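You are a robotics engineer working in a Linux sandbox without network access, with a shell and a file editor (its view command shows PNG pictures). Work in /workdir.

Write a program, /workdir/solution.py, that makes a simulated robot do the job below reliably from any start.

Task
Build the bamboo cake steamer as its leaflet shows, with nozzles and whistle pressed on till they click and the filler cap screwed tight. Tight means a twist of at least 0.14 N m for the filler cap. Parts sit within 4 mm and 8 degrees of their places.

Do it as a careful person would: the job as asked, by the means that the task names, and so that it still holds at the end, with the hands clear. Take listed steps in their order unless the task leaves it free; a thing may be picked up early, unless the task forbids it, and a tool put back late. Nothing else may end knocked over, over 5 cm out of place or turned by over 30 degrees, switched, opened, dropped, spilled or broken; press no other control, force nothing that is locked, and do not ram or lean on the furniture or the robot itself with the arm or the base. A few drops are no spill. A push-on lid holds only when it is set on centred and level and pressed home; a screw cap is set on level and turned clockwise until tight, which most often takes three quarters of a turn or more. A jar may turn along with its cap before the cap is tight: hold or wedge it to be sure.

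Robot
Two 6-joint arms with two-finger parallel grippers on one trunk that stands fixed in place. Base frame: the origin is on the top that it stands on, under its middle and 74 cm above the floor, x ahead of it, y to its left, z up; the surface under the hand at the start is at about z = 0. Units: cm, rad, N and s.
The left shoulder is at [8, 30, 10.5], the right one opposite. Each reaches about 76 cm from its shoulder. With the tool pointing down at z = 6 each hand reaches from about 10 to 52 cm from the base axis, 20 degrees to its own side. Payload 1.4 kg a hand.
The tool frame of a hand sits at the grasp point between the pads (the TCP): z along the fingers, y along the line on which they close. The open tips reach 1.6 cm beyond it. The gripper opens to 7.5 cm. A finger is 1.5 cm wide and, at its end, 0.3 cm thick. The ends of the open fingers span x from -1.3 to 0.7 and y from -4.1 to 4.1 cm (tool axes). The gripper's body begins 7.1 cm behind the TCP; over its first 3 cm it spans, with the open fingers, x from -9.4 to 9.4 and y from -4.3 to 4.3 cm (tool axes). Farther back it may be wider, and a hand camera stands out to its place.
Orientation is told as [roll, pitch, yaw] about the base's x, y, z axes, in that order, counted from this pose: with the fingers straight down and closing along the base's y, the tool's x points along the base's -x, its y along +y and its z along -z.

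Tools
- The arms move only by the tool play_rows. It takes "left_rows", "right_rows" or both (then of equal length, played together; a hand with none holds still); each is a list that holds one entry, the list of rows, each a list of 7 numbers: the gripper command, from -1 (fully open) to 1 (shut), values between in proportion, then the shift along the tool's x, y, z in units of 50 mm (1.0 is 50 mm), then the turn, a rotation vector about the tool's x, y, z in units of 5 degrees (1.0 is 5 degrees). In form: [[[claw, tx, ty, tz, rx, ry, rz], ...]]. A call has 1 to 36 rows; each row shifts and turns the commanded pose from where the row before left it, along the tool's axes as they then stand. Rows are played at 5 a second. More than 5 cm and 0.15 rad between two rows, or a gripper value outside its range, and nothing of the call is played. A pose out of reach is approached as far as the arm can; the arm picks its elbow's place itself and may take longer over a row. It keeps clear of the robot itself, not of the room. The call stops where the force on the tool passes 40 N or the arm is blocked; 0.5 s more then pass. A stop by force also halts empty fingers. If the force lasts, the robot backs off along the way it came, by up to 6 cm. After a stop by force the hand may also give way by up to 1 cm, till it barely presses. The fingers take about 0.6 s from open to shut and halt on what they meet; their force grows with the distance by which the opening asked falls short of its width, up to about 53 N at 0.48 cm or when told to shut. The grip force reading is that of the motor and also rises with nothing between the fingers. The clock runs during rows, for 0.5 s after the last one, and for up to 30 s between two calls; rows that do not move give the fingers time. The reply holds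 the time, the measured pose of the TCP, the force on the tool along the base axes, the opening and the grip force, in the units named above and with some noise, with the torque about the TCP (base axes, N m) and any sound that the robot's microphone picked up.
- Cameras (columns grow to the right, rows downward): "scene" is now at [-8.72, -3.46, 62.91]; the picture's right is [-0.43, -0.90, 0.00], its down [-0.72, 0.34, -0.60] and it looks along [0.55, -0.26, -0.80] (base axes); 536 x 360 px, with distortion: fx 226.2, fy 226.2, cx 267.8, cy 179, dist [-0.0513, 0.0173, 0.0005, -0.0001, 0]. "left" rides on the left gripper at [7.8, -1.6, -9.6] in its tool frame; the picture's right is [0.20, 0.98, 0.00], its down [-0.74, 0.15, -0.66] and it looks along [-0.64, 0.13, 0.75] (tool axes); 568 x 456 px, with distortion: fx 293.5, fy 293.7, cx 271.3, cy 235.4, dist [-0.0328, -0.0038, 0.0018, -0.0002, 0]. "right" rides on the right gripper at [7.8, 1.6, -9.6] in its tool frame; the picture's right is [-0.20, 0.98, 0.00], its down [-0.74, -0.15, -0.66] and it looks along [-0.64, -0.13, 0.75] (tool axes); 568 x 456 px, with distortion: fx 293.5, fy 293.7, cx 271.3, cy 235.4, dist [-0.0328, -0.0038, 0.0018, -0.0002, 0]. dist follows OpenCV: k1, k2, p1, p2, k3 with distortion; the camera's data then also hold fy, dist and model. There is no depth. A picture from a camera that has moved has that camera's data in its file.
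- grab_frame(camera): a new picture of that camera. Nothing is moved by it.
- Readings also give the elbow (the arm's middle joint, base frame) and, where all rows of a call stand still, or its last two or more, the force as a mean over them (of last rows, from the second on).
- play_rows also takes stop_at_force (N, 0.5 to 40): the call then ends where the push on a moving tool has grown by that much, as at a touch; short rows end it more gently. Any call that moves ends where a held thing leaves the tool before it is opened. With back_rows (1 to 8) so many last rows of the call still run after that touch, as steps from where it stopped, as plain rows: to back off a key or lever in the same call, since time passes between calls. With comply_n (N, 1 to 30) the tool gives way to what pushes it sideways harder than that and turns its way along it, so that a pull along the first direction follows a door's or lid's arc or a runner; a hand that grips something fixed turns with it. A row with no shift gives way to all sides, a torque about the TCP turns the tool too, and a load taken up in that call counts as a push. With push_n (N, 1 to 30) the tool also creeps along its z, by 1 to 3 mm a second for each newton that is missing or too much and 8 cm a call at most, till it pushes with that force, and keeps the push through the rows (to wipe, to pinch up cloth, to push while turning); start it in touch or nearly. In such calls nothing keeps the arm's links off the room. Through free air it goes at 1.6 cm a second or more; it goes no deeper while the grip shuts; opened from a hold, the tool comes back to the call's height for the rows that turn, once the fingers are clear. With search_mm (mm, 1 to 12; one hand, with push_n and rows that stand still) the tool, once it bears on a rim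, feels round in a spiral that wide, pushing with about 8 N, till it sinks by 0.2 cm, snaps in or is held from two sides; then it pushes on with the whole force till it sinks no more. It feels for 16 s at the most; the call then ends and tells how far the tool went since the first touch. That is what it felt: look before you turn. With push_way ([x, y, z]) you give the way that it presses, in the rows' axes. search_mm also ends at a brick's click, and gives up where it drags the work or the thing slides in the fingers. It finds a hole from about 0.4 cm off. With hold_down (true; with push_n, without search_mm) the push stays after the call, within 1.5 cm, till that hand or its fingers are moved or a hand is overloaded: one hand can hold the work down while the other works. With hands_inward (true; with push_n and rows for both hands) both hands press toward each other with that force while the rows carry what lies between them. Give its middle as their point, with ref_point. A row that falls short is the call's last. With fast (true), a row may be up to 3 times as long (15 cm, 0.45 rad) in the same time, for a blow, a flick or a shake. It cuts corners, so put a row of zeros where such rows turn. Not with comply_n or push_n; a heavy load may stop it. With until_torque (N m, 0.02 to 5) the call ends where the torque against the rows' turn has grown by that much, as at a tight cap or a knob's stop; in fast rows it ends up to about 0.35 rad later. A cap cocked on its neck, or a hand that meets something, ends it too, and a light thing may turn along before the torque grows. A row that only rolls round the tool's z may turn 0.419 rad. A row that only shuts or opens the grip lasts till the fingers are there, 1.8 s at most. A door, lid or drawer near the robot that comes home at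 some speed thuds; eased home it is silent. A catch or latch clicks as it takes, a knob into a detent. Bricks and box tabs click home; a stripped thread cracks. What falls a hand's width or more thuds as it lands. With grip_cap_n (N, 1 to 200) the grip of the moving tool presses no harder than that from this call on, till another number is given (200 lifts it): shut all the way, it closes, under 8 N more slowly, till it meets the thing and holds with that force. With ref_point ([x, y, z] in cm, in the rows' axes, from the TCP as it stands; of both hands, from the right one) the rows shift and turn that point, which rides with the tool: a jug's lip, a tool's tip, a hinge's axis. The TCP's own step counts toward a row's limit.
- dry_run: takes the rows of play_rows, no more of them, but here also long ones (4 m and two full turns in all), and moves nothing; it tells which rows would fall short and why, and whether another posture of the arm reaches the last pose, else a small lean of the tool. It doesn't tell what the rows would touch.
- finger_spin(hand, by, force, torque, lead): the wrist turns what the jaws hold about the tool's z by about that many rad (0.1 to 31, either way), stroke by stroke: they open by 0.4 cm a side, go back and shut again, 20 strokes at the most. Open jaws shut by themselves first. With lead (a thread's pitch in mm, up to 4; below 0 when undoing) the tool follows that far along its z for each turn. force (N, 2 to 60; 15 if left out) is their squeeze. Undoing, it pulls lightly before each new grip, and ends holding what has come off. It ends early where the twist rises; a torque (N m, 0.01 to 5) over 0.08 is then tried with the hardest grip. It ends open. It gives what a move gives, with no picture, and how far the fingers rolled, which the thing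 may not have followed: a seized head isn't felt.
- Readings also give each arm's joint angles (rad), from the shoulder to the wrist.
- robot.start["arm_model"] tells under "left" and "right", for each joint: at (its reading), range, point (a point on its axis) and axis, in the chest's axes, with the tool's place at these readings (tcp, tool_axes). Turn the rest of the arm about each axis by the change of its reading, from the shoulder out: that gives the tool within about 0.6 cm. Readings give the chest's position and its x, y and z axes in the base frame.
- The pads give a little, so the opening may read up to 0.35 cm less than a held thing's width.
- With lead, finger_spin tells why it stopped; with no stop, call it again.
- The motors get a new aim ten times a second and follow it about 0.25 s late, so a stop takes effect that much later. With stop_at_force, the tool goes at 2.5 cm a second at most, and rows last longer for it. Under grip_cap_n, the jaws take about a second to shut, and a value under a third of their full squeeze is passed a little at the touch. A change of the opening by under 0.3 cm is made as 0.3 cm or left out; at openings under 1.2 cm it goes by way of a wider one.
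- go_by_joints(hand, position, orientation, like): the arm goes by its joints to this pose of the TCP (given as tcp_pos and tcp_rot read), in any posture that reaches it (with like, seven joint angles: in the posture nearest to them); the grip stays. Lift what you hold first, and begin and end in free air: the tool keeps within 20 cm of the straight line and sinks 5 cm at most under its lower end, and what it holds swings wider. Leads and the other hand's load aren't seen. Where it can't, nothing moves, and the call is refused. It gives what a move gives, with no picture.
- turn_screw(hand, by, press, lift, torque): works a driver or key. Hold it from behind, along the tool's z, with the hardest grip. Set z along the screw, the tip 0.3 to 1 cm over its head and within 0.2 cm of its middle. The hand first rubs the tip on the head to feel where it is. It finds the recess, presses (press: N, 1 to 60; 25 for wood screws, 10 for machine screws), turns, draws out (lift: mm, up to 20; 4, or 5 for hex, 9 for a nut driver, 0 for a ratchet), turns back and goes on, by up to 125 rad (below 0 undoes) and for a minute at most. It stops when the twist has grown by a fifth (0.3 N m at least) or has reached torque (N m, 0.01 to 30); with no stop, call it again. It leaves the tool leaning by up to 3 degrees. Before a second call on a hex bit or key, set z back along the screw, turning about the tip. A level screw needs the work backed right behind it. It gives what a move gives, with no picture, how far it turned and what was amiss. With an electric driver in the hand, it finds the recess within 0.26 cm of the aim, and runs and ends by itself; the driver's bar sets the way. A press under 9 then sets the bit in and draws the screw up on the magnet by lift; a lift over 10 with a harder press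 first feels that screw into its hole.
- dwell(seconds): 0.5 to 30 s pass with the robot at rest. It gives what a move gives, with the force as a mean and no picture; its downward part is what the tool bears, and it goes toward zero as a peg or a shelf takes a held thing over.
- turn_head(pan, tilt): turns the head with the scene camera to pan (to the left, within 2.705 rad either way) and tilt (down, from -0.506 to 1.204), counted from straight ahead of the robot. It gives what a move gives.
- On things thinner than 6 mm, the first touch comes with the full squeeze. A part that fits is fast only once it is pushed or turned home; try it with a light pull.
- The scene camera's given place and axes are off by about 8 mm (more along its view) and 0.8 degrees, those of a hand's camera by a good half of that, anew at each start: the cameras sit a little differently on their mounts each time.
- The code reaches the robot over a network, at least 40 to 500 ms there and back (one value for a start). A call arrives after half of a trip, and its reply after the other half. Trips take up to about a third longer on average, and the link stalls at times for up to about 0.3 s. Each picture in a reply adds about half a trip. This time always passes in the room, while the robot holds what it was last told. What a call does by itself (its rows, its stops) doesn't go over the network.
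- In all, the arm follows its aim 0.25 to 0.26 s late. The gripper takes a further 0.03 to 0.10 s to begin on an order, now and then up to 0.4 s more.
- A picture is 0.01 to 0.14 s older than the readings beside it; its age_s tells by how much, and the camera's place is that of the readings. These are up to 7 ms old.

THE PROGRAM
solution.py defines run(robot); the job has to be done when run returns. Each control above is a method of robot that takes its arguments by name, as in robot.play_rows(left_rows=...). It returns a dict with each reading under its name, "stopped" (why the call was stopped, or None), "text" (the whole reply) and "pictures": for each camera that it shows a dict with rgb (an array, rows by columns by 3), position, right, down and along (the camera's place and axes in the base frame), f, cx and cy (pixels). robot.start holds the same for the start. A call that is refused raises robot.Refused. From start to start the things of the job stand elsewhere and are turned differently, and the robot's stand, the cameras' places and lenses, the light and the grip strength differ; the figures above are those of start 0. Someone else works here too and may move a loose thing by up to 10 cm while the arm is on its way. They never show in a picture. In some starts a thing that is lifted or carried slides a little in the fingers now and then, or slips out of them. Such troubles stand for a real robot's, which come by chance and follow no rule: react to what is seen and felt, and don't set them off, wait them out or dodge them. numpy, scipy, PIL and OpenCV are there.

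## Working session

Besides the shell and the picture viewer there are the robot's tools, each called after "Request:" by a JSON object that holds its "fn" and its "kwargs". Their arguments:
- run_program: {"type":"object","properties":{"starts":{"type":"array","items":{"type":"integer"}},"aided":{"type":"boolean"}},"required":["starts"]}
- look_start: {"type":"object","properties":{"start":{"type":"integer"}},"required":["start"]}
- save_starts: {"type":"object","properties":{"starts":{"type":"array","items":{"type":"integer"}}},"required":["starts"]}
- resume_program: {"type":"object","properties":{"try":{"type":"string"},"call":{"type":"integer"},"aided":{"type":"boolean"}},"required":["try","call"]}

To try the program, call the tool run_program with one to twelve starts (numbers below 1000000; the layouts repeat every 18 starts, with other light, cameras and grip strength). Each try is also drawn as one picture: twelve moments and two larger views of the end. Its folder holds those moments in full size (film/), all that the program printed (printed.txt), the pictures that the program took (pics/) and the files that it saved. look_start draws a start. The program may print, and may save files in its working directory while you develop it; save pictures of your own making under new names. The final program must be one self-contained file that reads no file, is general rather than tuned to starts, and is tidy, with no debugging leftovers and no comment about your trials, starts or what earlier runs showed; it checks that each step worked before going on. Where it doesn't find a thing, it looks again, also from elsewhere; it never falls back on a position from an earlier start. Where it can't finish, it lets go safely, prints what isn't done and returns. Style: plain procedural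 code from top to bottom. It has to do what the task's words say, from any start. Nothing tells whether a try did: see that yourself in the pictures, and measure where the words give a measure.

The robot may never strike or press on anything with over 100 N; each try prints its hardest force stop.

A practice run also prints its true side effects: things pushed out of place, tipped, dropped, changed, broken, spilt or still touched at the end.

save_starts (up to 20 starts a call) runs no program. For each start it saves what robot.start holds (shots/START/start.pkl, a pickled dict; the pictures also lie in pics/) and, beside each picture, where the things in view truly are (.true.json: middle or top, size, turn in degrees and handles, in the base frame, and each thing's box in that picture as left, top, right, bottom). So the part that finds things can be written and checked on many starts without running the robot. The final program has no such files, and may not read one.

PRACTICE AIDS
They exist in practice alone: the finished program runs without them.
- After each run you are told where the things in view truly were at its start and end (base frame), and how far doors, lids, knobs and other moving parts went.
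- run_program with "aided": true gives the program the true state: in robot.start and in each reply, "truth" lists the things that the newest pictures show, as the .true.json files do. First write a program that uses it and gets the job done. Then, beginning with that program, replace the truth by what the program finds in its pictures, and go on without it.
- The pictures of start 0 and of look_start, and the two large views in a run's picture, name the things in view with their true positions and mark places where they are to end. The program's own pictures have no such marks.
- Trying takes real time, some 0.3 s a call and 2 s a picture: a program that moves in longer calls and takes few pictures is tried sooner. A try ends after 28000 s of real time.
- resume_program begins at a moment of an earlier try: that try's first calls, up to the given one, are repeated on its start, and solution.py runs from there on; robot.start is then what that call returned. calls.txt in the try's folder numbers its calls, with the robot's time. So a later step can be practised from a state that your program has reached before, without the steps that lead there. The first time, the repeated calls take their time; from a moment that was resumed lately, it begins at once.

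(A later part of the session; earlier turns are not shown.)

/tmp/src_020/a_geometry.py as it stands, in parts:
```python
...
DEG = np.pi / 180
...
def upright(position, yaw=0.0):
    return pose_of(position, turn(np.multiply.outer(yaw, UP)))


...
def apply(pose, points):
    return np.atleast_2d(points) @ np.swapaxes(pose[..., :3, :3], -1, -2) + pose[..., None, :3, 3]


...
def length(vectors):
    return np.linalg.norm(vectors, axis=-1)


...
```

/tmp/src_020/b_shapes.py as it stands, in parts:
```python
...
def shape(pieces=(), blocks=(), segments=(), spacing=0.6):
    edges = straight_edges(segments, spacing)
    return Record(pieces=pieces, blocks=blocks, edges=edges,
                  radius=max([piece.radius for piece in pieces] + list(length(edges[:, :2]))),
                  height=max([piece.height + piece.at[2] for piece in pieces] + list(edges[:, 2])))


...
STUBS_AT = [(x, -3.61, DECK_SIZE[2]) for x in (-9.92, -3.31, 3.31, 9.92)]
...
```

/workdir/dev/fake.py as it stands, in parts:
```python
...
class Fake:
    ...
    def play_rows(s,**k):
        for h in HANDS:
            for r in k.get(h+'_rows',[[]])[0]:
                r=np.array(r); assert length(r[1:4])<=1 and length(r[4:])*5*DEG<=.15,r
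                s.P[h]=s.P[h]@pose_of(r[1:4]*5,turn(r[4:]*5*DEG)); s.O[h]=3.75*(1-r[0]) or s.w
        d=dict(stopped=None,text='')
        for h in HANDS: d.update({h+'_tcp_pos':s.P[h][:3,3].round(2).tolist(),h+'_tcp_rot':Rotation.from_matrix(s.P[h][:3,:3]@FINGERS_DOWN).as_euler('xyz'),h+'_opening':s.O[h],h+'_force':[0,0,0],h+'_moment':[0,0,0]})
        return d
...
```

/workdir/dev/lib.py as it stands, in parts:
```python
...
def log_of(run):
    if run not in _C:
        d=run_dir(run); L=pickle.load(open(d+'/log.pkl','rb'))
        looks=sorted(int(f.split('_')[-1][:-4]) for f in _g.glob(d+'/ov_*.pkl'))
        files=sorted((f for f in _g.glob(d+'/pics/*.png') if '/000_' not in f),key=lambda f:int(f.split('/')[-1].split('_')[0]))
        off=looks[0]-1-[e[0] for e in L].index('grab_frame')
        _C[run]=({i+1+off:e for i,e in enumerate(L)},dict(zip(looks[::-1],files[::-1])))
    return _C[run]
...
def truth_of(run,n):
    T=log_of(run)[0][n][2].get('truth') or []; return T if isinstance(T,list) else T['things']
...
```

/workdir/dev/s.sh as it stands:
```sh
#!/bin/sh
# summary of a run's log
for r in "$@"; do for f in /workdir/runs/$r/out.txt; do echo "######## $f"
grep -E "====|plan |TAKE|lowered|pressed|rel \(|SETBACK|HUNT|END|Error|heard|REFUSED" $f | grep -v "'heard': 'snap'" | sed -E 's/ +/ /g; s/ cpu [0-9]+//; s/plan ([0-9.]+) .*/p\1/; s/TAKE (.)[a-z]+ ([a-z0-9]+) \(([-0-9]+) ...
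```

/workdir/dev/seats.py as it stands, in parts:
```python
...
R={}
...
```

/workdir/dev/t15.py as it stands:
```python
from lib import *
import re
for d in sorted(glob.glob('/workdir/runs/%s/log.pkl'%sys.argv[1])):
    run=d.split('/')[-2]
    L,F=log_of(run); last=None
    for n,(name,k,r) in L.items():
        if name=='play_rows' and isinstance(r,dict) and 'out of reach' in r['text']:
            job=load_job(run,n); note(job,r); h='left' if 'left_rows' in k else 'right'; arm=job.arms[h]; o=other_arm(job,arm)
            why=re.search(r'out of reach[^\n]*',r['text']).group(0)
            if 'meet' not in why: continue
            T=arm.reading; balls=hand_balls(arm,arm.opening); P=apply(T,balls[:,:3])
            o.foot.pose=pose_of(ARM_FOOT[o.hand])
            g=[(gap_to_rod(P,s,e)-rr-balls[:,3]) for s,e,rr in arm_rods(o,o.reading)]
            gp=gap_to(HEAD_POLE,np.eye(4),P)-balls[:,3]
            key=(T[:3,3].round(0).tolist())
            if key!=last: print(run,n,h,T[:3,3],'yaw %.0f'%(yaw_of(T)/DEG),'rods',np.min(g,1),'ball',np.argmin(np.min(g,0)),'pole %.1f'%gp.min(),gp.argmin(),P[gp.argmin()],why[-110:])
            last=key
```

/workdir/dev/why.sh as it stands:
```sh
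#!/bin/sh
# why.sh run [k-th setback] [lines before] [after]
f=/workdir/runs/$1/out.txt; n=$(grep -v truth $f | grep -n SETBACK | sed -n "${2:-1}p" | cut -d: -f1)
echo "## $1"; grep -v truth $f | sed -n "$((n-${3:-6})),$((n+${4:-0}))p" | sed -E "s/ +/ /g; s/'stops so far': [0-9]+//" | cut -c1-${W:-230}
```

```bash
cd /workdir && W=260 dev/why.sh 020_start40 1 62 | grep -v trail | head -50; cat dev/seats.py | head -40; python3 - <<'EOF'
import sys; sys.path.insert(0,'/workdir/dev')
from lib import *
import re
for run in ['020_start40','020_start48','020_start47','020_start37']:
    L,F=log_of(run); t0=0
    for n,(name,k,r) in L.items():
        if 'search_mm' in k:
            print(run,n,'%.1fs'%(r['clock']-t0),[l for l in r['text'].split('\n') if 'feel' in l or 'felt' in l or 'since' in l][0][:330])
        if isinstance(r,dict): t0=r.get('clock',t0)
EOF
```

```text
## 020_start40
 #129 t285 play l n3 [26.34, 12.82, 11.31] F [-2.6, 1.4, 0.2] M [-0.11, -0.42, 0.01] o 3.66 g 59.6 
 #130 t291 play l n26 {'until_torque': 0.3, 'push_n': 4} [26.97, 12.8, 11.08] F [-2.0, 2.2, -0.2] M [-0.32, -0.3, -0.19] o 3.66 g 60.1 stopped in row 24 (left hand): the torque grew by the amount asked 
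 #131 t293 play l n4 {'push_n': 4} [26.89, 12.85, 11.06] F [1.6, 0.0, 1.9] M [0.09, 0.02, 1.13] o 3.66 g 59.9 
 #132 t294 play l n3 [27.06, 12.72, 10.91] F [1.2, -1.2, -0.2] M [-0.02, -0.02, 0.04] o 5.24 g 0.0 
 #133 t296 play l n4 [26.93, 12.78, 13.97] F [-0.1, 1.4, -0.4] M [0.03, 0.0, 0.01] o 5.24 g 0.0 
 #134 LOOK left dec1:63/2 cap2:59/0 whi4:57/2 lost: []
rel (-8.52 4.00 1.05 y0 l0.3)
==== FIT nozzle call 134 cpu 25
 plan 4.2 (32.30 0.94 8.24 y-31 l0.1)
 TAKE left noz11 (19.53 -12.67 0.40 y-0 l0.0) grip (19.45 -12.45 3.77 y-70 l165.0)
 #135 t300 play l n14 [18.69, -11.63, 8.54] F [0.0, -0.3, 0.0] M [0.03, 0.01, 0.02] o 4.15 g 0.1 
 #136 LOOK left cup16:73/3 cup12:60/2 sto14:74/0 cup8:61/0 noz11:75/0 cup20:67/2 noz15:59/0 noz7:54/1 lost: []
 #137 t302 play l n5 [19.32, -13.58, 4.84] F [0.3, 1.4, 0.1] M [-0.03, 0.02, 0.02] o 4.15 g 0.1 
 #138 t303 play l n3 [19.37, -13.63, 4.81] F [0.3, -0.1, 1.4] M [0.03, 0.04, 0.0] o 1.43 g 60.4 
 #139 t304 play l n4 [19.38, -13.65, 7.93] F [0.9, 0.6, -0.5] M [0.01, 0.01, 0.01] o 1.43 g 59.8 
 LINE UP
 #140 t308 play l n13 [32.72, 0.37, 14.96] F [1.2, -0.7, -0.1] M [0.01, -0.02, 0.02] o 1.43 g 59.7 
 #141 LOOK left dec1:78/1 noz11:56/0 cup12:74/0 sto14:75/0 sto10:67/0 whi4:57/1 noz7:58/0 lost: []
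 #142 t309 play l n2 [32.59, 0.39, 13.92] F [0.8, -1.2, -0.8] M [0.02, -0.01, 0.0] o 1.43 g 59.5 
 #143 LOOK left dec1:79/0 cup12:76/0 noz11:56/0 sto14:77/0 cup8:77/0 sto10:64/0 whi4:56/1 noz7:58/0 lost: []
 place (32.29 0.94 8.24 y19 l0.0)
 LOWER
 #144 t311 play l n2 [32.69, 0.42, 13.78] F [0.2, -0.8, -0.1] M [0.01, -0.01, -0.01] o 1.43 g 59.6 
 #145 t312 play l n2 [32.5, 0.43, 13.56] F [0.7, -0.9, 0.0] M [-0.01, 0.03, -0.02] o 1.43 g 60.6 
 #146 t313 play l n2 [32.65, 0.4, 13.7] F [-0.2, 0.5, -0.4] M [0.0, -0.01, 0.0] o 1.43 g 60.2 
 #147 t314 play l n9 {'stop_at_force': 4} [32.61, 0.37, 12.94] F [0.6, -1.0, 0.6] M [0.03, -0.02, 0.0] o 1.43 g 59.8 stopped in row 5 (left hand): TOUCH 
 lowered 0.83 [-0.01 -0.01]
 PRESS
 #148 t329 play l n10 {'push_n': 10, 'search_mm': 7} [32.69, 0.55, 12.32] F [0.0, -0.3, 1.4] M [-0.02, 0.03, 0.0] o 1.43 g 59.8 stopped in row 10 (left hand): it sank and bears again, or is held from two sides {'the left tool went since the first touch': [-0.0
 #149 t331 play l n7 {'push_n': 1} [32.69, 0.56, 12.32] F [0.1, -0.5, 0.5] M [0.03, 0.02, -0.01] o 1.43 g 60.4 
 pressed 10 {'search_mm': 7} 0.19 [0.09 0.03] click
 LET GO
 #150 t332 play l n3 [32.64, 0.65, 12.13] F [0.1, -0.1, 0.4] M [0.0, -0.04, 0.05] o 2.54 g 0.0 
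 #151 t334 play l n4 [32.63, 0.55, 15.18] F [-1.1, 0.8, 0.3] M [0.0, 0.0, -0.03] o 2.54 g 0.1 
 #152 LOOK left dec1:77/1 cup12:74/0 noz11:68/1 sto14:75/0 sto10:65/0 whi4:51/0 noz7:61/0 lost: []
 rel (3.39 -3.60 1.06 y50 l1.1)
==== FIT nozzle call 152 cpu 26
 plan 5.2 (37.92 -2.52 8.25 y-31 l0.1)
 TAKE left noz7 (23.17 -21.13 0.43 y-4 l0.0) grip (23.07 -20.76 3.74 y-74 l155.0)
 #153 t338 play l n13 [22.57, -19.68, 8.62] F [-0.3, -1.6, 1.2] M [-0.01, 0.0, -0.01] o 4.15 g 0.1 
 #154 LOOK left cup12:70/3 sto14:83/1 cup8:63/0 sto10:73/0 cup20:69/0 sto6:62/0 noz7:5/1 noz7:20/9 sto18:41/1 sto18:54/0 noz15:71/0 noz19:30/10 noz19:35/3 +noz7:82(17.64 -14.48 0.40 y0 l0.0) lost: []
 SETBACK things have changed round the nozzle
import re,glob,sys,numpy as np
np.set_printoptions(precision=2,suppress=True,linewidth=200)
R={}
for pat in sys.argv[1:]:
  for f in sorted(glob.glob('/workdir/runs/%s/out.txt'%pat)):
    cur=None
    for l in open(f):
        m=re.search(r'TAKE (\w+) (\w\w\w)',l)
        if m: hand,kind=m.groups()
        m=re.search(r'tool \(\S+ \S+ \S+ y(\S+) l',l)
        if m: yaw=np.radians(float(m.group(1)))
        m=re.search(r'place \(\S+ \S+ (\S+)',l)
        if m: z=float(m.group(1))
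        m=re.search(r'(lowered|pressed \d+ (?:\{.*\})?) *(-?\d\.\d+) \[(.*)\]',l)
        if m and z>2:
            d=np.array(m.group(3).split(),float); d=np.array([[np.cos(yaw),np.sin(yaw)],[-np.sin(yaw),np.cos(yaw)]])@d
            if m.group(1)=='lowered': cur=[]; R.setdefault(kind,[]).append((f.split('/')[-2][4:].replace('start',''),hand[0],cur))
            cur.append(('S' if 'search' in l else 'L' if 'low' in m.group(1) else 'p',float(m.group(2)),d))
for k,v in R.items():
    print(k,len(v))
    for h in 'lr':
        ok=[c[-1][2] for s,hh,c in v if hh==h and c[-1][1]<.4]; 
        if ok: print('  ',h,len(ok),'final',np.mean(ok,0),np.std(ok,0),'height',np.mean([c[-1][1] for s,hh,c in v if hh==h and c[-1][1]<.4]).round(2))
    print('   '+' | '.join(s+h+' '+' '.join('%s%.1f'%e[:2] for e in c) for s,h,c in v if c[0][1]>.3))
020_start40 64 17.3s the right tool went since the first touch: [0.14, -0.6, -0.06]
020_start40 148 14.7s the left tool went since the first touch: [-0.03, 0.12, -0.47]
020_start40 173 13.5s the left tool went since the first touch: [0.04, -0.11, -0.56]
020_start40 194 17.2s the right tool went since the first touch: [-0.49, -0.32, -0.17]
020_start40 206 17.3s the right tool went since the first touch: [-0.38, -0.26, -0.18]
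020_start40 218 17.3s the right tool went since the first touch: [-0.35, -0.22, -0.32]
020_start40 251 17.2s the right tool went since the first touch: [-0.3, -0.32, -0.25]
020_start40 263 13.5s the right tool went since the first touch: [-0.03, 0.13, -0.5]
020_start48 58 17.3s the right tool went since the first touch: [-0.24, -0.19, 0.0]
020_start48 69 17.2s the right tool went since the first touch: [-0.26, -0.18, 0.0]
020_start48 80 17.2s the right tool went since the first touch: [-0.51, -0.08, -0.37]
020_start48 109 17.7s the right tool went since the first touch: [-0.18, -0.2, -0.04]
020_start48 184 13.4s the left tool went since the first touch: [0.07, -0.1, -0.61]
020_start48 202 12.5s the left tool went since the first touch: [0.06, -0.01, -0.6]
020_start48 220 11.5s the left tool went since the first touch: [0.04, 0.1, -0.68]
020_start48 240 13.6s the right tool went since the first touch: [-0.12, -0.02, -0.57]
020_start47 58 14.8s the right tool went since the first touch: [0.03, 0.46, -0.85]
020_start47 128 13.9s the left tool went since the first touch: [-0.03, 0.13, -0.53]
020_start47 146 13.8s the left tool went since the first touch: [-0.02, 0.14, -0.56]
020_start47 163 14.5s the left tool went since the first touch: [0.12, 0.08, -0.52]
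020_start47 182 14.8s the right tool went since the first touch: [-0.06, 0.03, -0.54]
020_start37 121 13.5s the left tool went since the first touch: [0.0, -0.11, -0.55]
020_start37 137 10.8s the left tool went since the first touch: [0.1, -0.05, -0.61]
020_start37 155 11.2s the left tool went since the first touch: [0.09, 0.01, -0.55]
020_start37 173 9.3s the right tool went since the first touch: [-0.01, 0.31, -0.53]
```

```bash
cd /workdir && awk '/^ *#18[0-9] /,/^ *#208 /' runs/020_start40/out.txt | grep -v truth | sed -E "s/ +/ /g; s/ M \[[^]]*\]//; s/trail \[[^]]*\] \[[^]]*\]//" | cut -c1-170 | head -64; CROP=150,130,450,400 python3 dev/ov.py 020_start40 3 1.8 182-212
```

```text
 #180 LOOK right cup8:78/9 cup20:67/2 sto6:80/2 sto18:71/0 noz19:40/23 rod3:58/0 lost: []
 #181 t410 play r n5 [19.68, -35.36, 3.82] F [-0.5, 1.1, 0.9] o 4.19 g 0.0 
  tool (18.94 -35.51 3.78 y-50 l164.6) 
 #182 t412 play r n3 [19.67, -35.36, 3.81] F [0.6, -0.3, 0.2] o 1.46 g 59.9 
  tool (18.93 -35.51 3.77 y-50 l164.8) 
 #183 t413 play r n4 [19.76, -35.24, 7.04] F [0.1, -1.2, -1.0] o 1.46 g 59.9 
  tool (18.98 -35.40 6.99 y-50 l164.9) held (19.06 -35.49 3.63 y10 l0.2)
 LINE UP
 #184 t420 play r n28 [22.61, 8.08, 15.01] F [0.3, 0.9, -0.1] o 1.46 g 59.9 
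  tool (20.94 7.97 14.72 y68 l164.7) held (21.00 8.10 11.36 y128 l0.1)
 #185 LOOK right dec1:78/2 cap2:56/0 noz19:58/6 noz7:69/2 noz11:59/3 lost: []
 #186 t421 play r n3 [22.55, 7.42, 13.17] F [0.2, 0.9, -0.3] o 1.46 g 60.0 
  tool (20.87 7.34 12.83 y68 l164.9) held (20.91 7.61 9.74 y129 l0.5)
 #187 LOOK right dec1:74/12 noz19:58/2 noz7:66/5 noz11:67/3 lost: []
 #188 t423 play r n2 [22.61, 7.5, 13.65] F [0.1, -0.9, -1.6] o 1.46 g 60.1 
  tool (20.89 7.55 13.25 y68 l164.5) held (20.96 7.90 10.13 y129 l0.1)
 #189 LOOK right dec1:76/2 noz19:59/4 noz7:67/2 noz11:70/7 lost: []
 place (21.00 7.84 8.25 y128 l0.0)
 LOWER
 #190 t424 play r n2 [22.52, 7.3, 13.38] F [0.6, 1.4, -0.4] o 1.46 g 59.7 
  tool (20.80 7.35 12.96 y68 l164.9) held (20.90 7.74 9.79 y129 l0.4)
 #191 t425 play r n2 [22.58, 7.28, 13.41] F [-0.4, 0.7, -1.2] o 1.46 g 60.0 
  tool (20.87 7.33 13.00 y68 l164.7) held (20.96 7.73 9.82 y128 l0.3)
 #192 t426 play r n2 [22.68, 7.38, 13.31] F [0.3, 0.5, 0.2] o 1.46 g 59.8 
  tool (20.97 7.43 12.90 y68 l164.3) held (21.07 7.84 9.73 y128 l0.2)
 #193 t427 play r n9 {'stop_at_force': 4} [22.66, 7.29, 13.1] F [-0.4, -0.6, -0.1] o 1.46 g 60.3 stopped in row 4 (right hand): TOUCH 
  tool (20.95 7.33 12.70 y68 l164.1) held (21.06 7.75 9.53 y128 l0.4)
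 lowered 1.28 [ 0.06 -0.08]
 PRESS
 #194 t445 play r n10 {'push_n': 10, 'search_mm': 7} [21.88, 7.03, 12.86] F [1.7, 1.0, 2.7] o 1.46 g 60.0 {'the right tool went since the first touch': [-0.49, -0.32, -0.
  tool (20.16 7.02 12.49 y68 l161.5) held (20.42 7.54 9.34 y129 l3.4)
 #195 t447 play r n7 {'push_n': 1} [21.88, 7.03, 12.77] F [2.4, 0.9, 3.3] o 1.46 g 60.0 
  tool (20.16 7.02 12.40 y68 l161.6) held (20.41 7.54 9.25 y129 l3.3)
 pressed 10 {'search_mm': 7} 1.00 [-0.59 -0.3 ] 
 #196 t448 play r n2 [21.08, 6.32, 13.15] F [0.2, 0.7, 0.1] o 1.46 g 60.3 
  tool (19.35 6.32 12.79 y69 l163.9) held (19.48 6.75 9.62 y129 l0.7)
 #197 t449 play r n3 [21.06, 6.26, 14.66] F [0.3, -0.9, -0.6] o 1.46 g 59.9 
  tool (19.32 6.27 14.31 y68 l164.0) held (19.44 6.71 11.14 y129 l0.5)
 LINE UP
 #198 t451 play r n7 [22.67, 7.48, 14.83] F [-0.5, -0.7, -0.7] o 1.46 g 60.1 
  tool (20.99 7.49 14.48 y68 l164.5) held (21.08 7.90 11.31 y128 l0.4)
 #199 LOOK right dec1:78/3 noz19:65/1 noz7:68/1 noz11:61/2 whi4:65/0 lost: []
 #200 t453 play r n3 [22.21, 7.14, 13.58] F [0.7, 0.2, 0.3] o 1.46 g 59.9 
  tool (20.54 7.20 13.24 y68 l164.1) held (20.81 7.83 9.85 y129 l0.5)
 #201 LOOK right dec1:72/7 noz19:59/0 noz7:65/1 noz11:68/3 whi4:70/1 lost: []
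 place (21.00 7.83 8.25 y129 l0.0)
 LOWER
 #202 t454 play r n2 [22.16, 7.05, 13.7] F [1.3, 0.7, -0.8] o 1.46 g 59.9 
  tool (20.54 7.03 13.34 y68 l163.8) held (20.84 7.71 9.93 y129 l0.2)
 #203 t455 play r n2 [22.39, 7.26, 13.7] F [0.2, 0.1, 0.7] o 1.46 g 59.6 
  tool (20.77 7.24 13.34 y68 l163.2) held (21.10 7.95 9.95 y128 l0.5)
 #204 t456 play r n2 [22.4, 7.14, 13.4] F [-1.0, -0.7, -0.7] o 1.46 g 60.2 
  tool (20.79 7.11 13.04 y68 l163.6) held (21.09 7.81 9.64 y128 l0.1)
 #205 t457 play r n8 {'stop_at_force': 4} [22.28, 7.04, 13.15] F [0.7, -1.2, -0.7] o 1.46 g 59.8 stopped in row 3 (right hand): TOUCH 
  tool (20.66 7.01 12.79 y68 l163.6) held (20.97 7.70 9.39 y128 l0.1)
 lowered 1.14 [-0.03 -0.13]
 PRESS
 #206 t475 play r n10 {'push_n': 10, 'search_mm': 7} [21.69, 6.83, 12.82] F [1.6, 1.6, 2.5] o 1.46 g 59.6 {'the right tool went since the first touch': [-0.38, -0.26, -0.
  tool (20.03 6.77 12.47 y68 l160.5) held (20.50 7.59 9.12 y129 l3.5)
 #207 t477 play r n7 {'push_n': 1} [21.68, 6.85, 12.81] F [2.9, 0.2, 3.2] o 1.46 g 60.0 
  tool (20.02 6.79 12.46 y68 l160.6) held (20.50 7.60 9.10 y129 l3.5)
 pressed 10 {'search_mm': 7} 0.85 [-0.51 -0.24] 
 #208 t478 play r n2 [20.94, 5.95, 13.24] F [0.8, -1.1, -0.7] o 1.46 g 59.9 
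```

View /workdir/v/a.png

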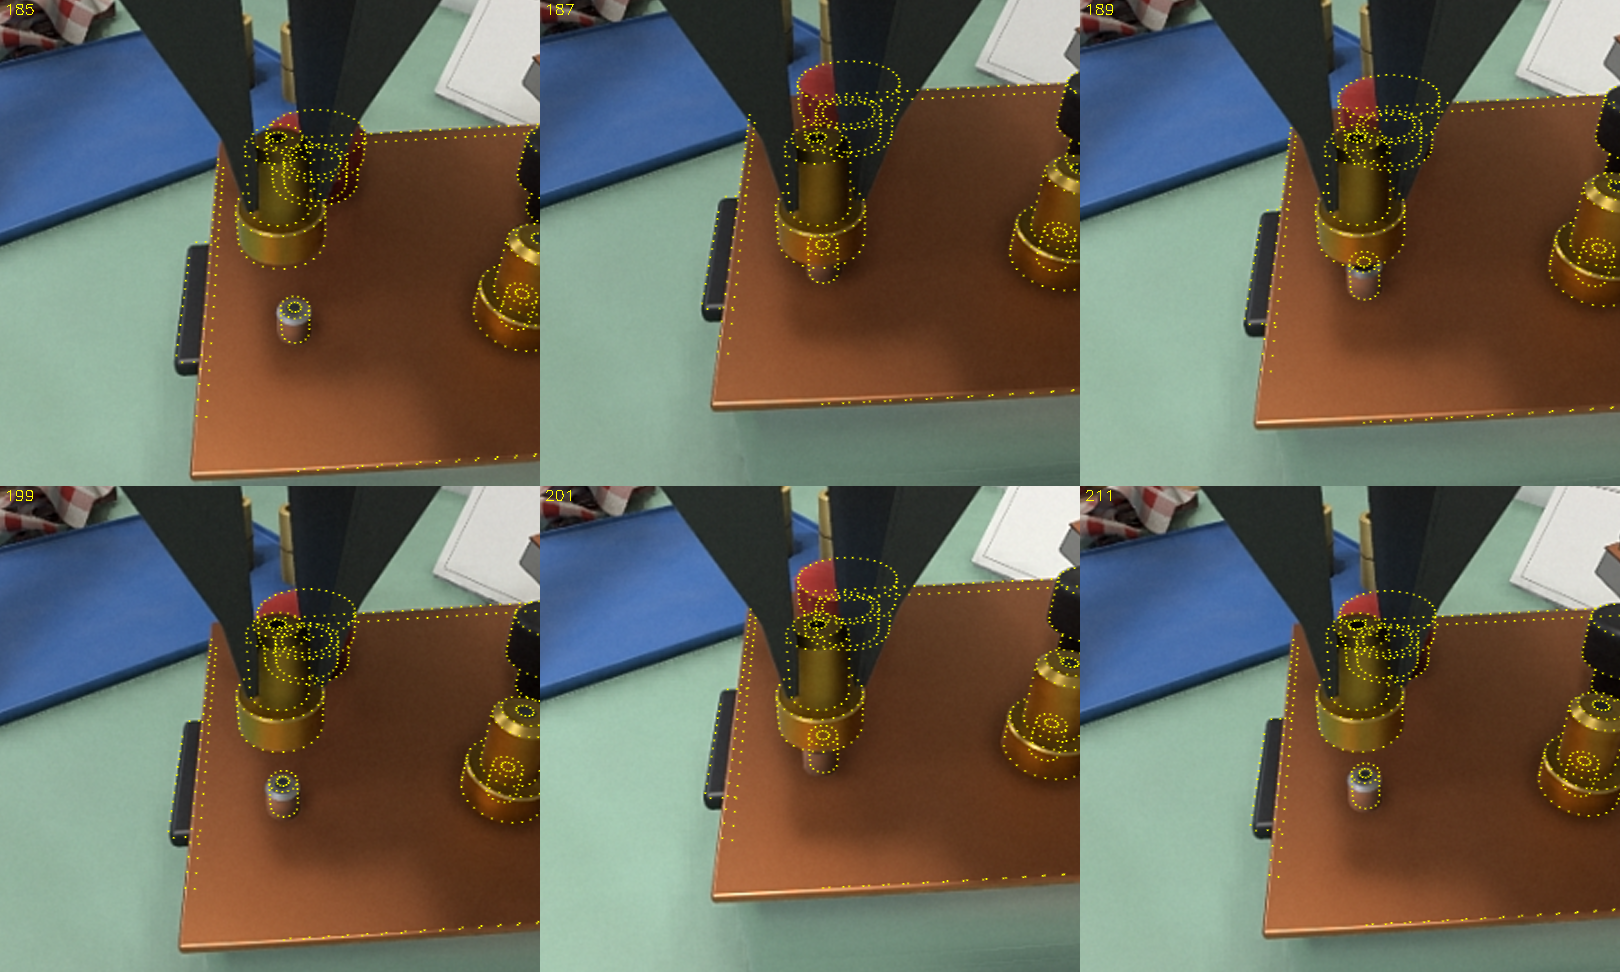

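```bash
cd /workdir && cat > dev/seats2.py <<'EOF'
exec(open('/workdir/dev/seats.py').read().split('for k,v in R.items()')[0])
import os
for k in os.environ.get('K','noz whi').split():
    print(k)
    rows=[]
    for s,h,c in sorted(R[k],key=lambda e:e[2][0][1]):
        rows.append('%s%s %.2f(%.2f %.2f)>%s%.2f(%.2f %.2f)'%(s,h,c[0][1],*c[0][2],''.join(e[0] for e in c[1:]),c[-1][1],*c[-1][2]))
    print('\n'.join(' | '.join(rows[i:i+3]) for i in range(0,len(rows),3)).replace('0.','.'))
EOF
python3 dev/seats2.py '020*'
```

```text
noz
41r .71(-.08 -.00)>S-.00(-.07 .07) | 53r .72(.01 -.07)>S-.05(-.08 -.01) | 48r .73(.01 -.01)>S-.01(-.04 .06)
38r .74(.04 -.08)>S.01(-.01 .06) | 50l .74(.08 .04)>S-.03(.08 -.00) | 37l .75(.02 .07)>S.06(.02 -.06)
37l .75(.03 -.02)>S.02(.03 .05) | 52l .75(.02 .07)>S.06(.05 .03) | 40r .77(-.12 .14)>S.08(-.13 .16)
52l .77(-.05 .04)>S.05(-.03 .03) | 37l .78(.13 -.01)>S.03(.12 -.02) | 45r .78(.09 -.02)>S.00(-.04 -.00)
47l .78(.07 .03)>S.05(-.04 .06) | 50l .79(.01 -.01)>S.12(.03 .10) | 50l .79(-.00 -.04)>S.08(.05 -.04)
45r .80(.03 .01)>S.06(.09 .09) | 47r .80(.02 .03)>S-.05(-.07 .10) | 38r .81(.09 .07)>S.01(.09 .18)
53l .81(.02 .07)>S.08(.06 .10) | 47l .82(-.04 -.08)>S.10(-.03 .10) | 40l .83(.00 -.01)>S.19(.03 .09)
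48l .83(.07 -.08)>S.11(.04 -.03) | 48l .84(.03 .07)>S.06(.02 .06) | 52l .84(-.03 -.05)>S.02(.06 .03)
41l .86(-.01 .01)>S.14(.02 .07) | 47l .86(-.06 -.02)>S.11(-.14 .04) | 53l .86(.08 .02)>S-.00(.06 .18)
49l .88(-.02 .01)>S.16(.03 .00) | 45r .89(.06 .06)>S.10(-.04 .05) | 49l .89(.00 -.11)>S.13(.01 -.09)
53l .89(.03 .10)>S.13(.06 .00) | 49l .90(-.03 .03)>S.17(-.02 -.07) | 41l .92(.00 .00)>S.20(-.00 .10)
37r .93(-.05 .02)>Sp-.12(.21 .14) | 38l .93(.01 -.04)>S.16(.05 .01) | 38l .93(.03 -.02)>S.16(.03 .12)
49r .93(.06 .04)>S.12(.14 .11) | 41l .96(-.02 .00)>S.15(.02 .02) | 45r .96(-.10 -.01)>S.89(-.67 .65)
45r .96(.01 -.11)>Sp-.02(.11 .17) | 52l .97(.02 .08)>Sp-.00(.23 .15) | 50l .98(-.01 -.02)>Sp.01(.26 -.13)
52l 1.03(-.08 -.05)>S.97(-.87 .76) | 40l 1.06(.02 -.09)>S.14(-.02 -.02) | 40r 1.07(-.02 .05)>S.72(-.27 .44)
40r 1.07(.05 .02)>S.78(-.33 .30) | 52l 1.08(-.03 .00)>S.57(.21 .14) | 48l 1.09(.07 .04)>S.10(-.01 .07)
40r 1.14(-.13 -.02)>S.85(-.41 .38) | 40r 1.28(-.05 -.09)>S1.00(-.50 .43)
whi
40r .14(.13 -.06)>p-.04(.46 .03) | 37r .27(.05 .00)>p.03(.22 .03) | 41r .27(-.06 .01)>p.06(-.10 .01)
38r .30(-.09 .05)>p.10(-.08 .05) | 52r .30(.04 -.01)>p.07(.08 .04) | 48r .96(-.13 -.02)>Sp-.09(-.01 .23)
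45r .98(.04 .06)>S.09(.01 .09) | 48r 1.00(.07 -.08)>S.93(-.35 .44) | 48r 1.00(.00 .01)>S.91(-.27 .45)
48r 1.01(-.08 -.02)>S.55(-.22 .37) | 49r 1.02(.10 -.02)>Sp.13(.41 -.13) | 47r 1.03(-.06 .03)>Sp-.08(.09 .13)
50r 1.04(.10 .06)>Sp-.08(.61 -.03) | 53r 1.04(.01 -.02)>S.88(-1.09 .10) | 53r 1.04(-.03 .08)>Sp-.08(.06 .10)
40r 1.06(.22 -.15)>S1.01(-.51 -.45) | 53r 1.17(-.08 .09)>S.88(-.49 .37)
```

```bash
cd /workdir && dev/s.sh '012*' | grep -E "^(nozzle|whistle|###)" | cut -c1-420 | head -20; python3 dev/seats2.py '014*' '013*' | cut -c1-200
```

```text
######## /workdir/runs/012_start1/out.txt
whistle call 47| p3.4| l whi4 (48,-13) t140| lowered 0.24 [0.06 0.02]| pressed 28 0.14 [0.31 0.02] click| rel (10.01 4.07 1.06 y-50 l0.5)
nozzle call 110| p4.2| l noz11 (16,-16) t165| lowered 0.87 [ 0.06 -0.01]| pressed 3 0.85 [ 0.07 -0.01] | pressed 10 {'search_mm': 4} 0.11 [0.11 0.06] click| rel (3.27 -3.70 1.02 y-30 l1.3)
nozzle call 131| p4.2| l noz15 (11,-7) t165| SETBACK the deck is not where it was|lowered 0.18 [-0.03 -0.03]|rel (8.99 53.99 0.02 y161 l0.5)
nozzle call 149| p0.0| l noz19 (31,-14) t160| SETBACK the deck is not where it was|lowered 0.19 [-0.02 0.06]|rel (8.99 64.07 0.03 y151 l0.5)
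nozzle call 167| p0.2| l noz15 (9,53) t160| SETBACK the deck is not where it was|lowered 0.05 [0. 0.]|rel (9.02 54.00 0.01 y151 l0.5)
nozzle call 186| p0.5| l noz19 (9,64) t161| SETBACK the deck is not where it was|lowered 0.10 [-0.06 0.01]|rel (8.98 64.04 0.02 y141 l0.5)
nozzle call 205| p0.2| l noz19 (8,64) t160| SETBACK the deck is not where it was|lowered 0.08 [0.03 0. ]|rel (9.04 64.01 0.02 y141 l0.4)
nozzle call 224| p0.4| l noz15 (9,53) t160| SETBACK the deck is not where it was|END calls 233 clock 435 real 783
######## /workdir/runs/012_start3/out.txt
whistle call 45| p1.1| r whi4 (47,-18) t160| lowered 0.28 [-0.11 0.03]| pressed 28 0.05 [-0.13 0.01] click| rel (9.99 4.19 1.06 y110 l0.3)
noz
8r .64(.06 -.08)>S.07(.10 -.04) | 8r .65(.11 -.03)>S.02(.14 -.03) | 1r .67(-.03 -.09)>S-.03(-.10 .02)
3r .78(-.03 .00)>S.07(-.03 .13) | 24r .79(-.06 .02)>S.05(-.04 .22) | 28l .79(.05 .05)>S.09(.11 .11)
28l .79(.06 -.00)>S.11(.12 .12) | 28r .80(.05 .03)>S-.01(.10 .12) | 1l .80(.08 -.01)>S.15(.09 .02)
3l .82(.11 -.00)>S.08(.12 .09) | 3l .83(.03 .02)>S.11(.07 .05) | 24r .85(.03 .09)>S.02(-.10 .08)
25r .85(-.06 -.04)>S.12(-.02 .04) | 25r .86(.01 -.08)>S.16(.02 -.01) | 1l .86(.07 -.04)>S.21(.11 .03)
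25r .88(-.01 -.03)>S.23(.03 .05) | 28l .89(.10 .00)>S.01(.06 .16) | 1l .90(.00 .06)>S.11(-.03 .11)
25r .91(.02 .03)>S.09(.02 -.00) | 24r .92(-.05 -.02)>S.08(-.08 .12) | 3l .96(.05 .05)>S.05(.03 .05)
24l 1.07(.01 .03)>S.07(.01 .01)
whi
28r .11(-.04 .03)>p-.13(.42 -.04) | 18r .17(.05 -.03)>p.04(.06 -.04) | 25r .18(-.05 -.08)>p-.00(-.06 -.04)
1r .18(.03 .10)>p-.01(.15 .11) | 29r .22(.03 .00)>p.04(.10 .04) | 24r .28(.04 .06)>p.03(.33 .06)
3r .28(-.08 .03)>p.01(-.05 .02) | 8r .29(-.06 -.02)>p.17(-.10 -.07) | 20l .31(-.06 .07)>p.18(-.02 .07)
22r .32(.02 .03)>p.04(.10 .05)
```

```bash
cd /workdir && sed -n '146,149p' runs/020_start40/calls.txt | cut -c1-150; grep -h "pressed 10" runs/020*/out.txt | awk '{print $5, $NF}' | grep -v click | tr '\n' ';'; grep -n -B1 -m1 "search_mm" runs/020_start37/out.txt | cut -c1-60;  sed -n '119,122p' runs/020_start37/calls.txt | cut -c1-150; cat > solution.py <<'EOF'
import numpy as np
from scipy.spatial.transform import Rotation
def run(robot):
    r=robot.start; h='left'
    print(r[h+'_tcp_pos'])
    for f in (5,8,11,14,18,24,1):
        R=Rotation.from_euler('xyz',r[h+'_tcp_rot']).as_matrix()@np.diag([-1.,1,-1])
        r=robot.play_rows(left_rows=[[[1,0,0,0,0,0,0]]*10],push_n=f,push_way=[float(x) for x in -R[2]])
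        print(f,r[h+'_tcp_pos'],r[h+'_tcp_rot'],r[h+'_force'],r.get('heard'))
EOF
```

```text
146 312.7 s play_rows
147 314.3 s play_rows
148 329.0 s play_rows
149 331.0 s play_rows
0.35 0.24];1.01 -0.67];1.00 ];0.85 -0.24];0.72 -0.08];0.78 -0.2];0.89 -0.57];0.38 0.09];0.08 0.26];0.93 -0.13];0.91 -0.05];0.55 -0.03];0.09 -0.11];0.29 0.08];0.14 0.19];0.42 -0.12];0.57 0.09];0.97 0.92];0.43 0.11];0.88 -0.25];0.88 ];0.02 ];280- PRESS
281:  #121 t278 play l n10 {'push_n': 10, 'search_mm': 7} [3
119 262.4 s play_rows
120 264.1 s play_rows
121 277.6 s play_rows
122 279.6 s play_rows
```

Request:
{"fn": "resume_program", "kwargs": {"try": "020_start37", "call": 120}}

```text
start 37: the program ran to its end; ended at 282 s after 7 calls; force stops 0; side effects: putu nozzle1 is still touched; picture: runs/022_start37/film.png
truly, at the start (base frame, cm): steamer boiler middle [35.5, 18.1, 4.0], turned -89.0 degrees; steam deck middle [26.0, 49.0, 2.6], turned -88.0 degrees; sieve cup middle [32.3, -4.2, 2.0], turned -90.0 degrees; bamboo tube middle [40.7, 60.2, 3.5], turned -88.0 degrees; tube stopper middle [40.3, -4.2, 2.0], turned -90.0 degrees; sieve cup middle [16.4, -0.4, 1.6], turned -56.0 degrees; bamboo tube middle [40.9, 53.0, 3.5], turned -88.0 degrees; tube stopper middle [40.3, -11.4, 2.0], turned -90.0 degrees; sieve cup middle [25.2, -13.5, 2.0], turned 1.0 degrees; bamboo tube middle [41.1, 45.8, 3.5], turned -88.0 degrees; tube stopper middle [40.3, -18.6, 2.0], turned -90.0 degrees; sieve cup middle [32.3, -25.8, 2.0], turned -90.0 degrees; bamboo tube middle [47.7, 18.4, 3.1], turned 177.0 degrees; tube stopper middle [40.3, -25.8, 2.0], turned -90.0 degrees; push rod middle [48.1, -23.0, 4.5], turned -90.0 degrees; steam nozzle middle [31.8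, -14.5, 2.0], turned 20.0 degrees
truly, at the end (base frame, cm): steamer boiler middle [35.5, 18.1, 4.0], turned -89.0 degrees; steam deck middle [35.5, 18.2, 9.4], turned -90.0 degrees; sieve cup middle [32.3, -4.2, 2.0], turned -90.0 degrees; bamboo tube middle [40.7, 60.2, 3.5], turned -88.0 degrees; tube stopper middle [40.3, -4.2, 2.0], turned -90.0 degrees; sieve cup middle [16.4, -0.4, 1.6], turned -56.0 degrees; bamboo tube middle [40.9, 53.0, 3.5], turned -88.0 degrees; tube stopper middle [40.3, -11.4, 2.0], turned -90.0 degrees; sieve cup middle [25.2, -13.5, 2.0], turned 1.0 degrees; bamboo tube middle [41.1, 45.8, 3.5], turned -88.0 degrees; tube stopper middle [40.3, -18.6, 2.0], turned -90.0 degrees; sieve cup middle [32.3, -25.8, 2.0], turned -90.0 degrees; bamboo tube middle [47.7, 18.4, 3.1], turned 177.0 degrees; tube stopper middle [40.3, -25.8, 2.0], turned -90.0 degrees; push rod middle [48.1, -23.0, 4.5], turned -90.0 degrees; steam nozzle middle [31.8, -14.5, 2.0], turned 20.0 degrees
[31.67, 14.26, 12.63]
5 [31.62, 14.25, 12.42] [-0.019, -0.335, -0.513] [-0.9, 0.8, 4.4] None
8 [31.6, 14.26, 12.25] [-0.019, -0.337, -0.513] [-0.9, 0.8, 10.7] None
11 [31.61, 14.28, 12.22] [-0.019, -0.338, -0.513] [-0.7, 0.3, 11.4] None
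14 [31.61, 14.26, 11.81] [-0.019, -0.338, -0.513] [-0.6, 0.4, 14.7] snap
18 [31.6, 14.25, 11.77] [-0.019, -0.344, -0.513] [-2.0, 1.1, 16.5] None
24 [31.58, 14.22, 11.48] [-0.019, -0.347, -0.513] [-1.1, 1.5, 22.9] None
1 [31.66, 14.18, 11.87] [-0.019, -0.335, -0.515] [-0.6, -0.3, -1.2] None
```

```bash
cd /workdir; cat > dev/stack.py <<'EOF'
from lib import *
A=[]
for pat in sys.argv[1:]:
  for d in sorted(glob.glob('/workdir/runs/%s/log.pkl'%pat)):
    run=d.split('/')[-2]; L,F=log_of(run); T=truth_of(run,max(F))
    g=lambda n:[t for t in T if t['name']==n]
    if not g('steamer boiler'): continue
    b=g('steamer boiler')[0]; dk=g('steam deck')[0]; out=[]
    for s in g('tube stopper'):
        if s['centre'][2]<18: continue
        near=lambda n:min([np.array(t['centre']) for t in g(n)],key=lambda c:length((c-s['centre'])[:2]),default=np.zeros(3))
        c,t=near('sieve cup'),near('bamboo tube')
        if length((c-t)[:2])>1: continue
        nom=min([apply(upright(b['centre'],(b['yaw']+f)*DEG),p)[0] for p in STUBS_AT for f in (0,180)],key=lambda p:length((p-c)[:2]))
        A.append(np.r_[(c-nom)[:2],(t-c)[:2],(s['centre']-t)[:2],(s['centre']-nom)[:2]]); out.append('%.2f'%length(A[-1][6:]))
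    print(run,(np.array(dk['centre'])-b['centre'])[:2],(dk['yaw']-b['yaw']+90)%180-90,out,[t['tilt'] for t in T if t['tilt']>1])
print(np.mean(A,0),np.std(A,0)); print(s)
EOF
cd dev; python3 stack.py '020*' '014*'
```

```text
020_start36 [-15.2  35.3] -79.0 [] []
020_start37 [0.  0.1] 0.0 ['0.31', '0.26', '0.30', '0.19'] []
020_start38 [0. 0.] -1.0 ['0.18', '0.43', '0.33', '0.33'] []
020_start40 [-0.2  0. ] 0.0 [] []
020_start41 [0.  0.1] -1.0 [] [3, 180, 2, 3]
020_start45 [-0.1 -0.1] 0.0 [] [2]
020_start47 [-0.1  0.1] 1.0 ['0.25', '0.34', '0.27', '0.18'] [2, 2, 2, 2, 2, 2]
020_start48 [0.  0.1] 0.0 ['0.17', '0.35', '0.33', '0.40'] []
020_start49 [0.1 0. ] 0.0 ['0.18', '0.39', '0.16', '0.38'] []
020_start50 [0. 0.] -1.0 [] []
020_start52 [ 0.1 -0.1] -1.0 ['0.24', '0.64', '0.26', '0.05'] [2, 2, 2, 2, 2, 2, 2]
020_start53 [0.1 0. ] 1.0 ['0.25', '0.34', '0.16', '0.47'] [2, 2, 2, 2]
014_start18 [0.  0.1] 0.0 [] []
014_start19 [0.1 0.2] 0.0 [] []
014_start20 [-0.1  0.1] 0.0 [] []
014_start22 [0.  0.2] 0.0 [] []
014_start23 [-11.   49.9] 10.0 [] []
014_start24 [ 0.  -0.2] 0.0 ['0.04', '0.25', '0.16', '0.06'] []
014_start25 [ 0.1 -0.1] -1.0 ['0.25', '0.48', '0.49', '0.37'] []
014_start27 [ 2.5 33.3] 55.0 [] []
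014_start28 [0. 0.] 0.0 ['0.25', '0.35', '0.30', '0.13'] []
014_start29 [0.  0.1] 0.0 [] []
014_start32 [-15.5  50.6] 46.0 [] []
014_start34 [-0.1 -0.1] 0.0 [] []
[ 0.06  0.01  0.02  0.03  0.05 -0.    0.13  0.04] [0.12 0.12 0.09 0.08 0.08 0.08 0.19 0.2 ]
{'name': 'tube stopper', 'centre': [35.3, -25.8, 2.0], 'size': [4.2, 4.1, 3.1], 'yaw': -90.0, 'tilt': 0, 'foot_top_z': [0.4, 3.5]}
```

```bash
cd /workdir && python3 -c "
import json
d=json.load(open('shots/3/pics/000_scene.true.json')); print({k:(v if k!='things' else v[:2]) for k,v in d.items()})"; python3 - <<'EOF'
import cv2
im=cv2.imread('/workdir/runs/020_start52/film.png'); print(im.shape)
cv2.imwrite('/workdir/v/a.png',im[int(im.shape[0]*0.58):])
EOF
```

```text
{'time_s': 0.0, 'things': [{'name': 'steamer boiler', 'centre': [31.7, 12.3, 4.0], 'size': [27.8, 15.0, 8.0], 'yaw': 92.0, 'tilt': 0, 'foot_top_z': [0.0, 8.0], 'box': [217, 125, 338, 211]}, {'name': 'steam deck', 'centre': [24.5, 44.4, 2.6], 'size': [25.4, 15.4, 4.3], 'yaw': -94.0, 'tilt': 0, 'foot_top_z': [0.4, 4.7], 'box': [89, 133, 206, 204]}]}
(1000, 1280, 3)
```

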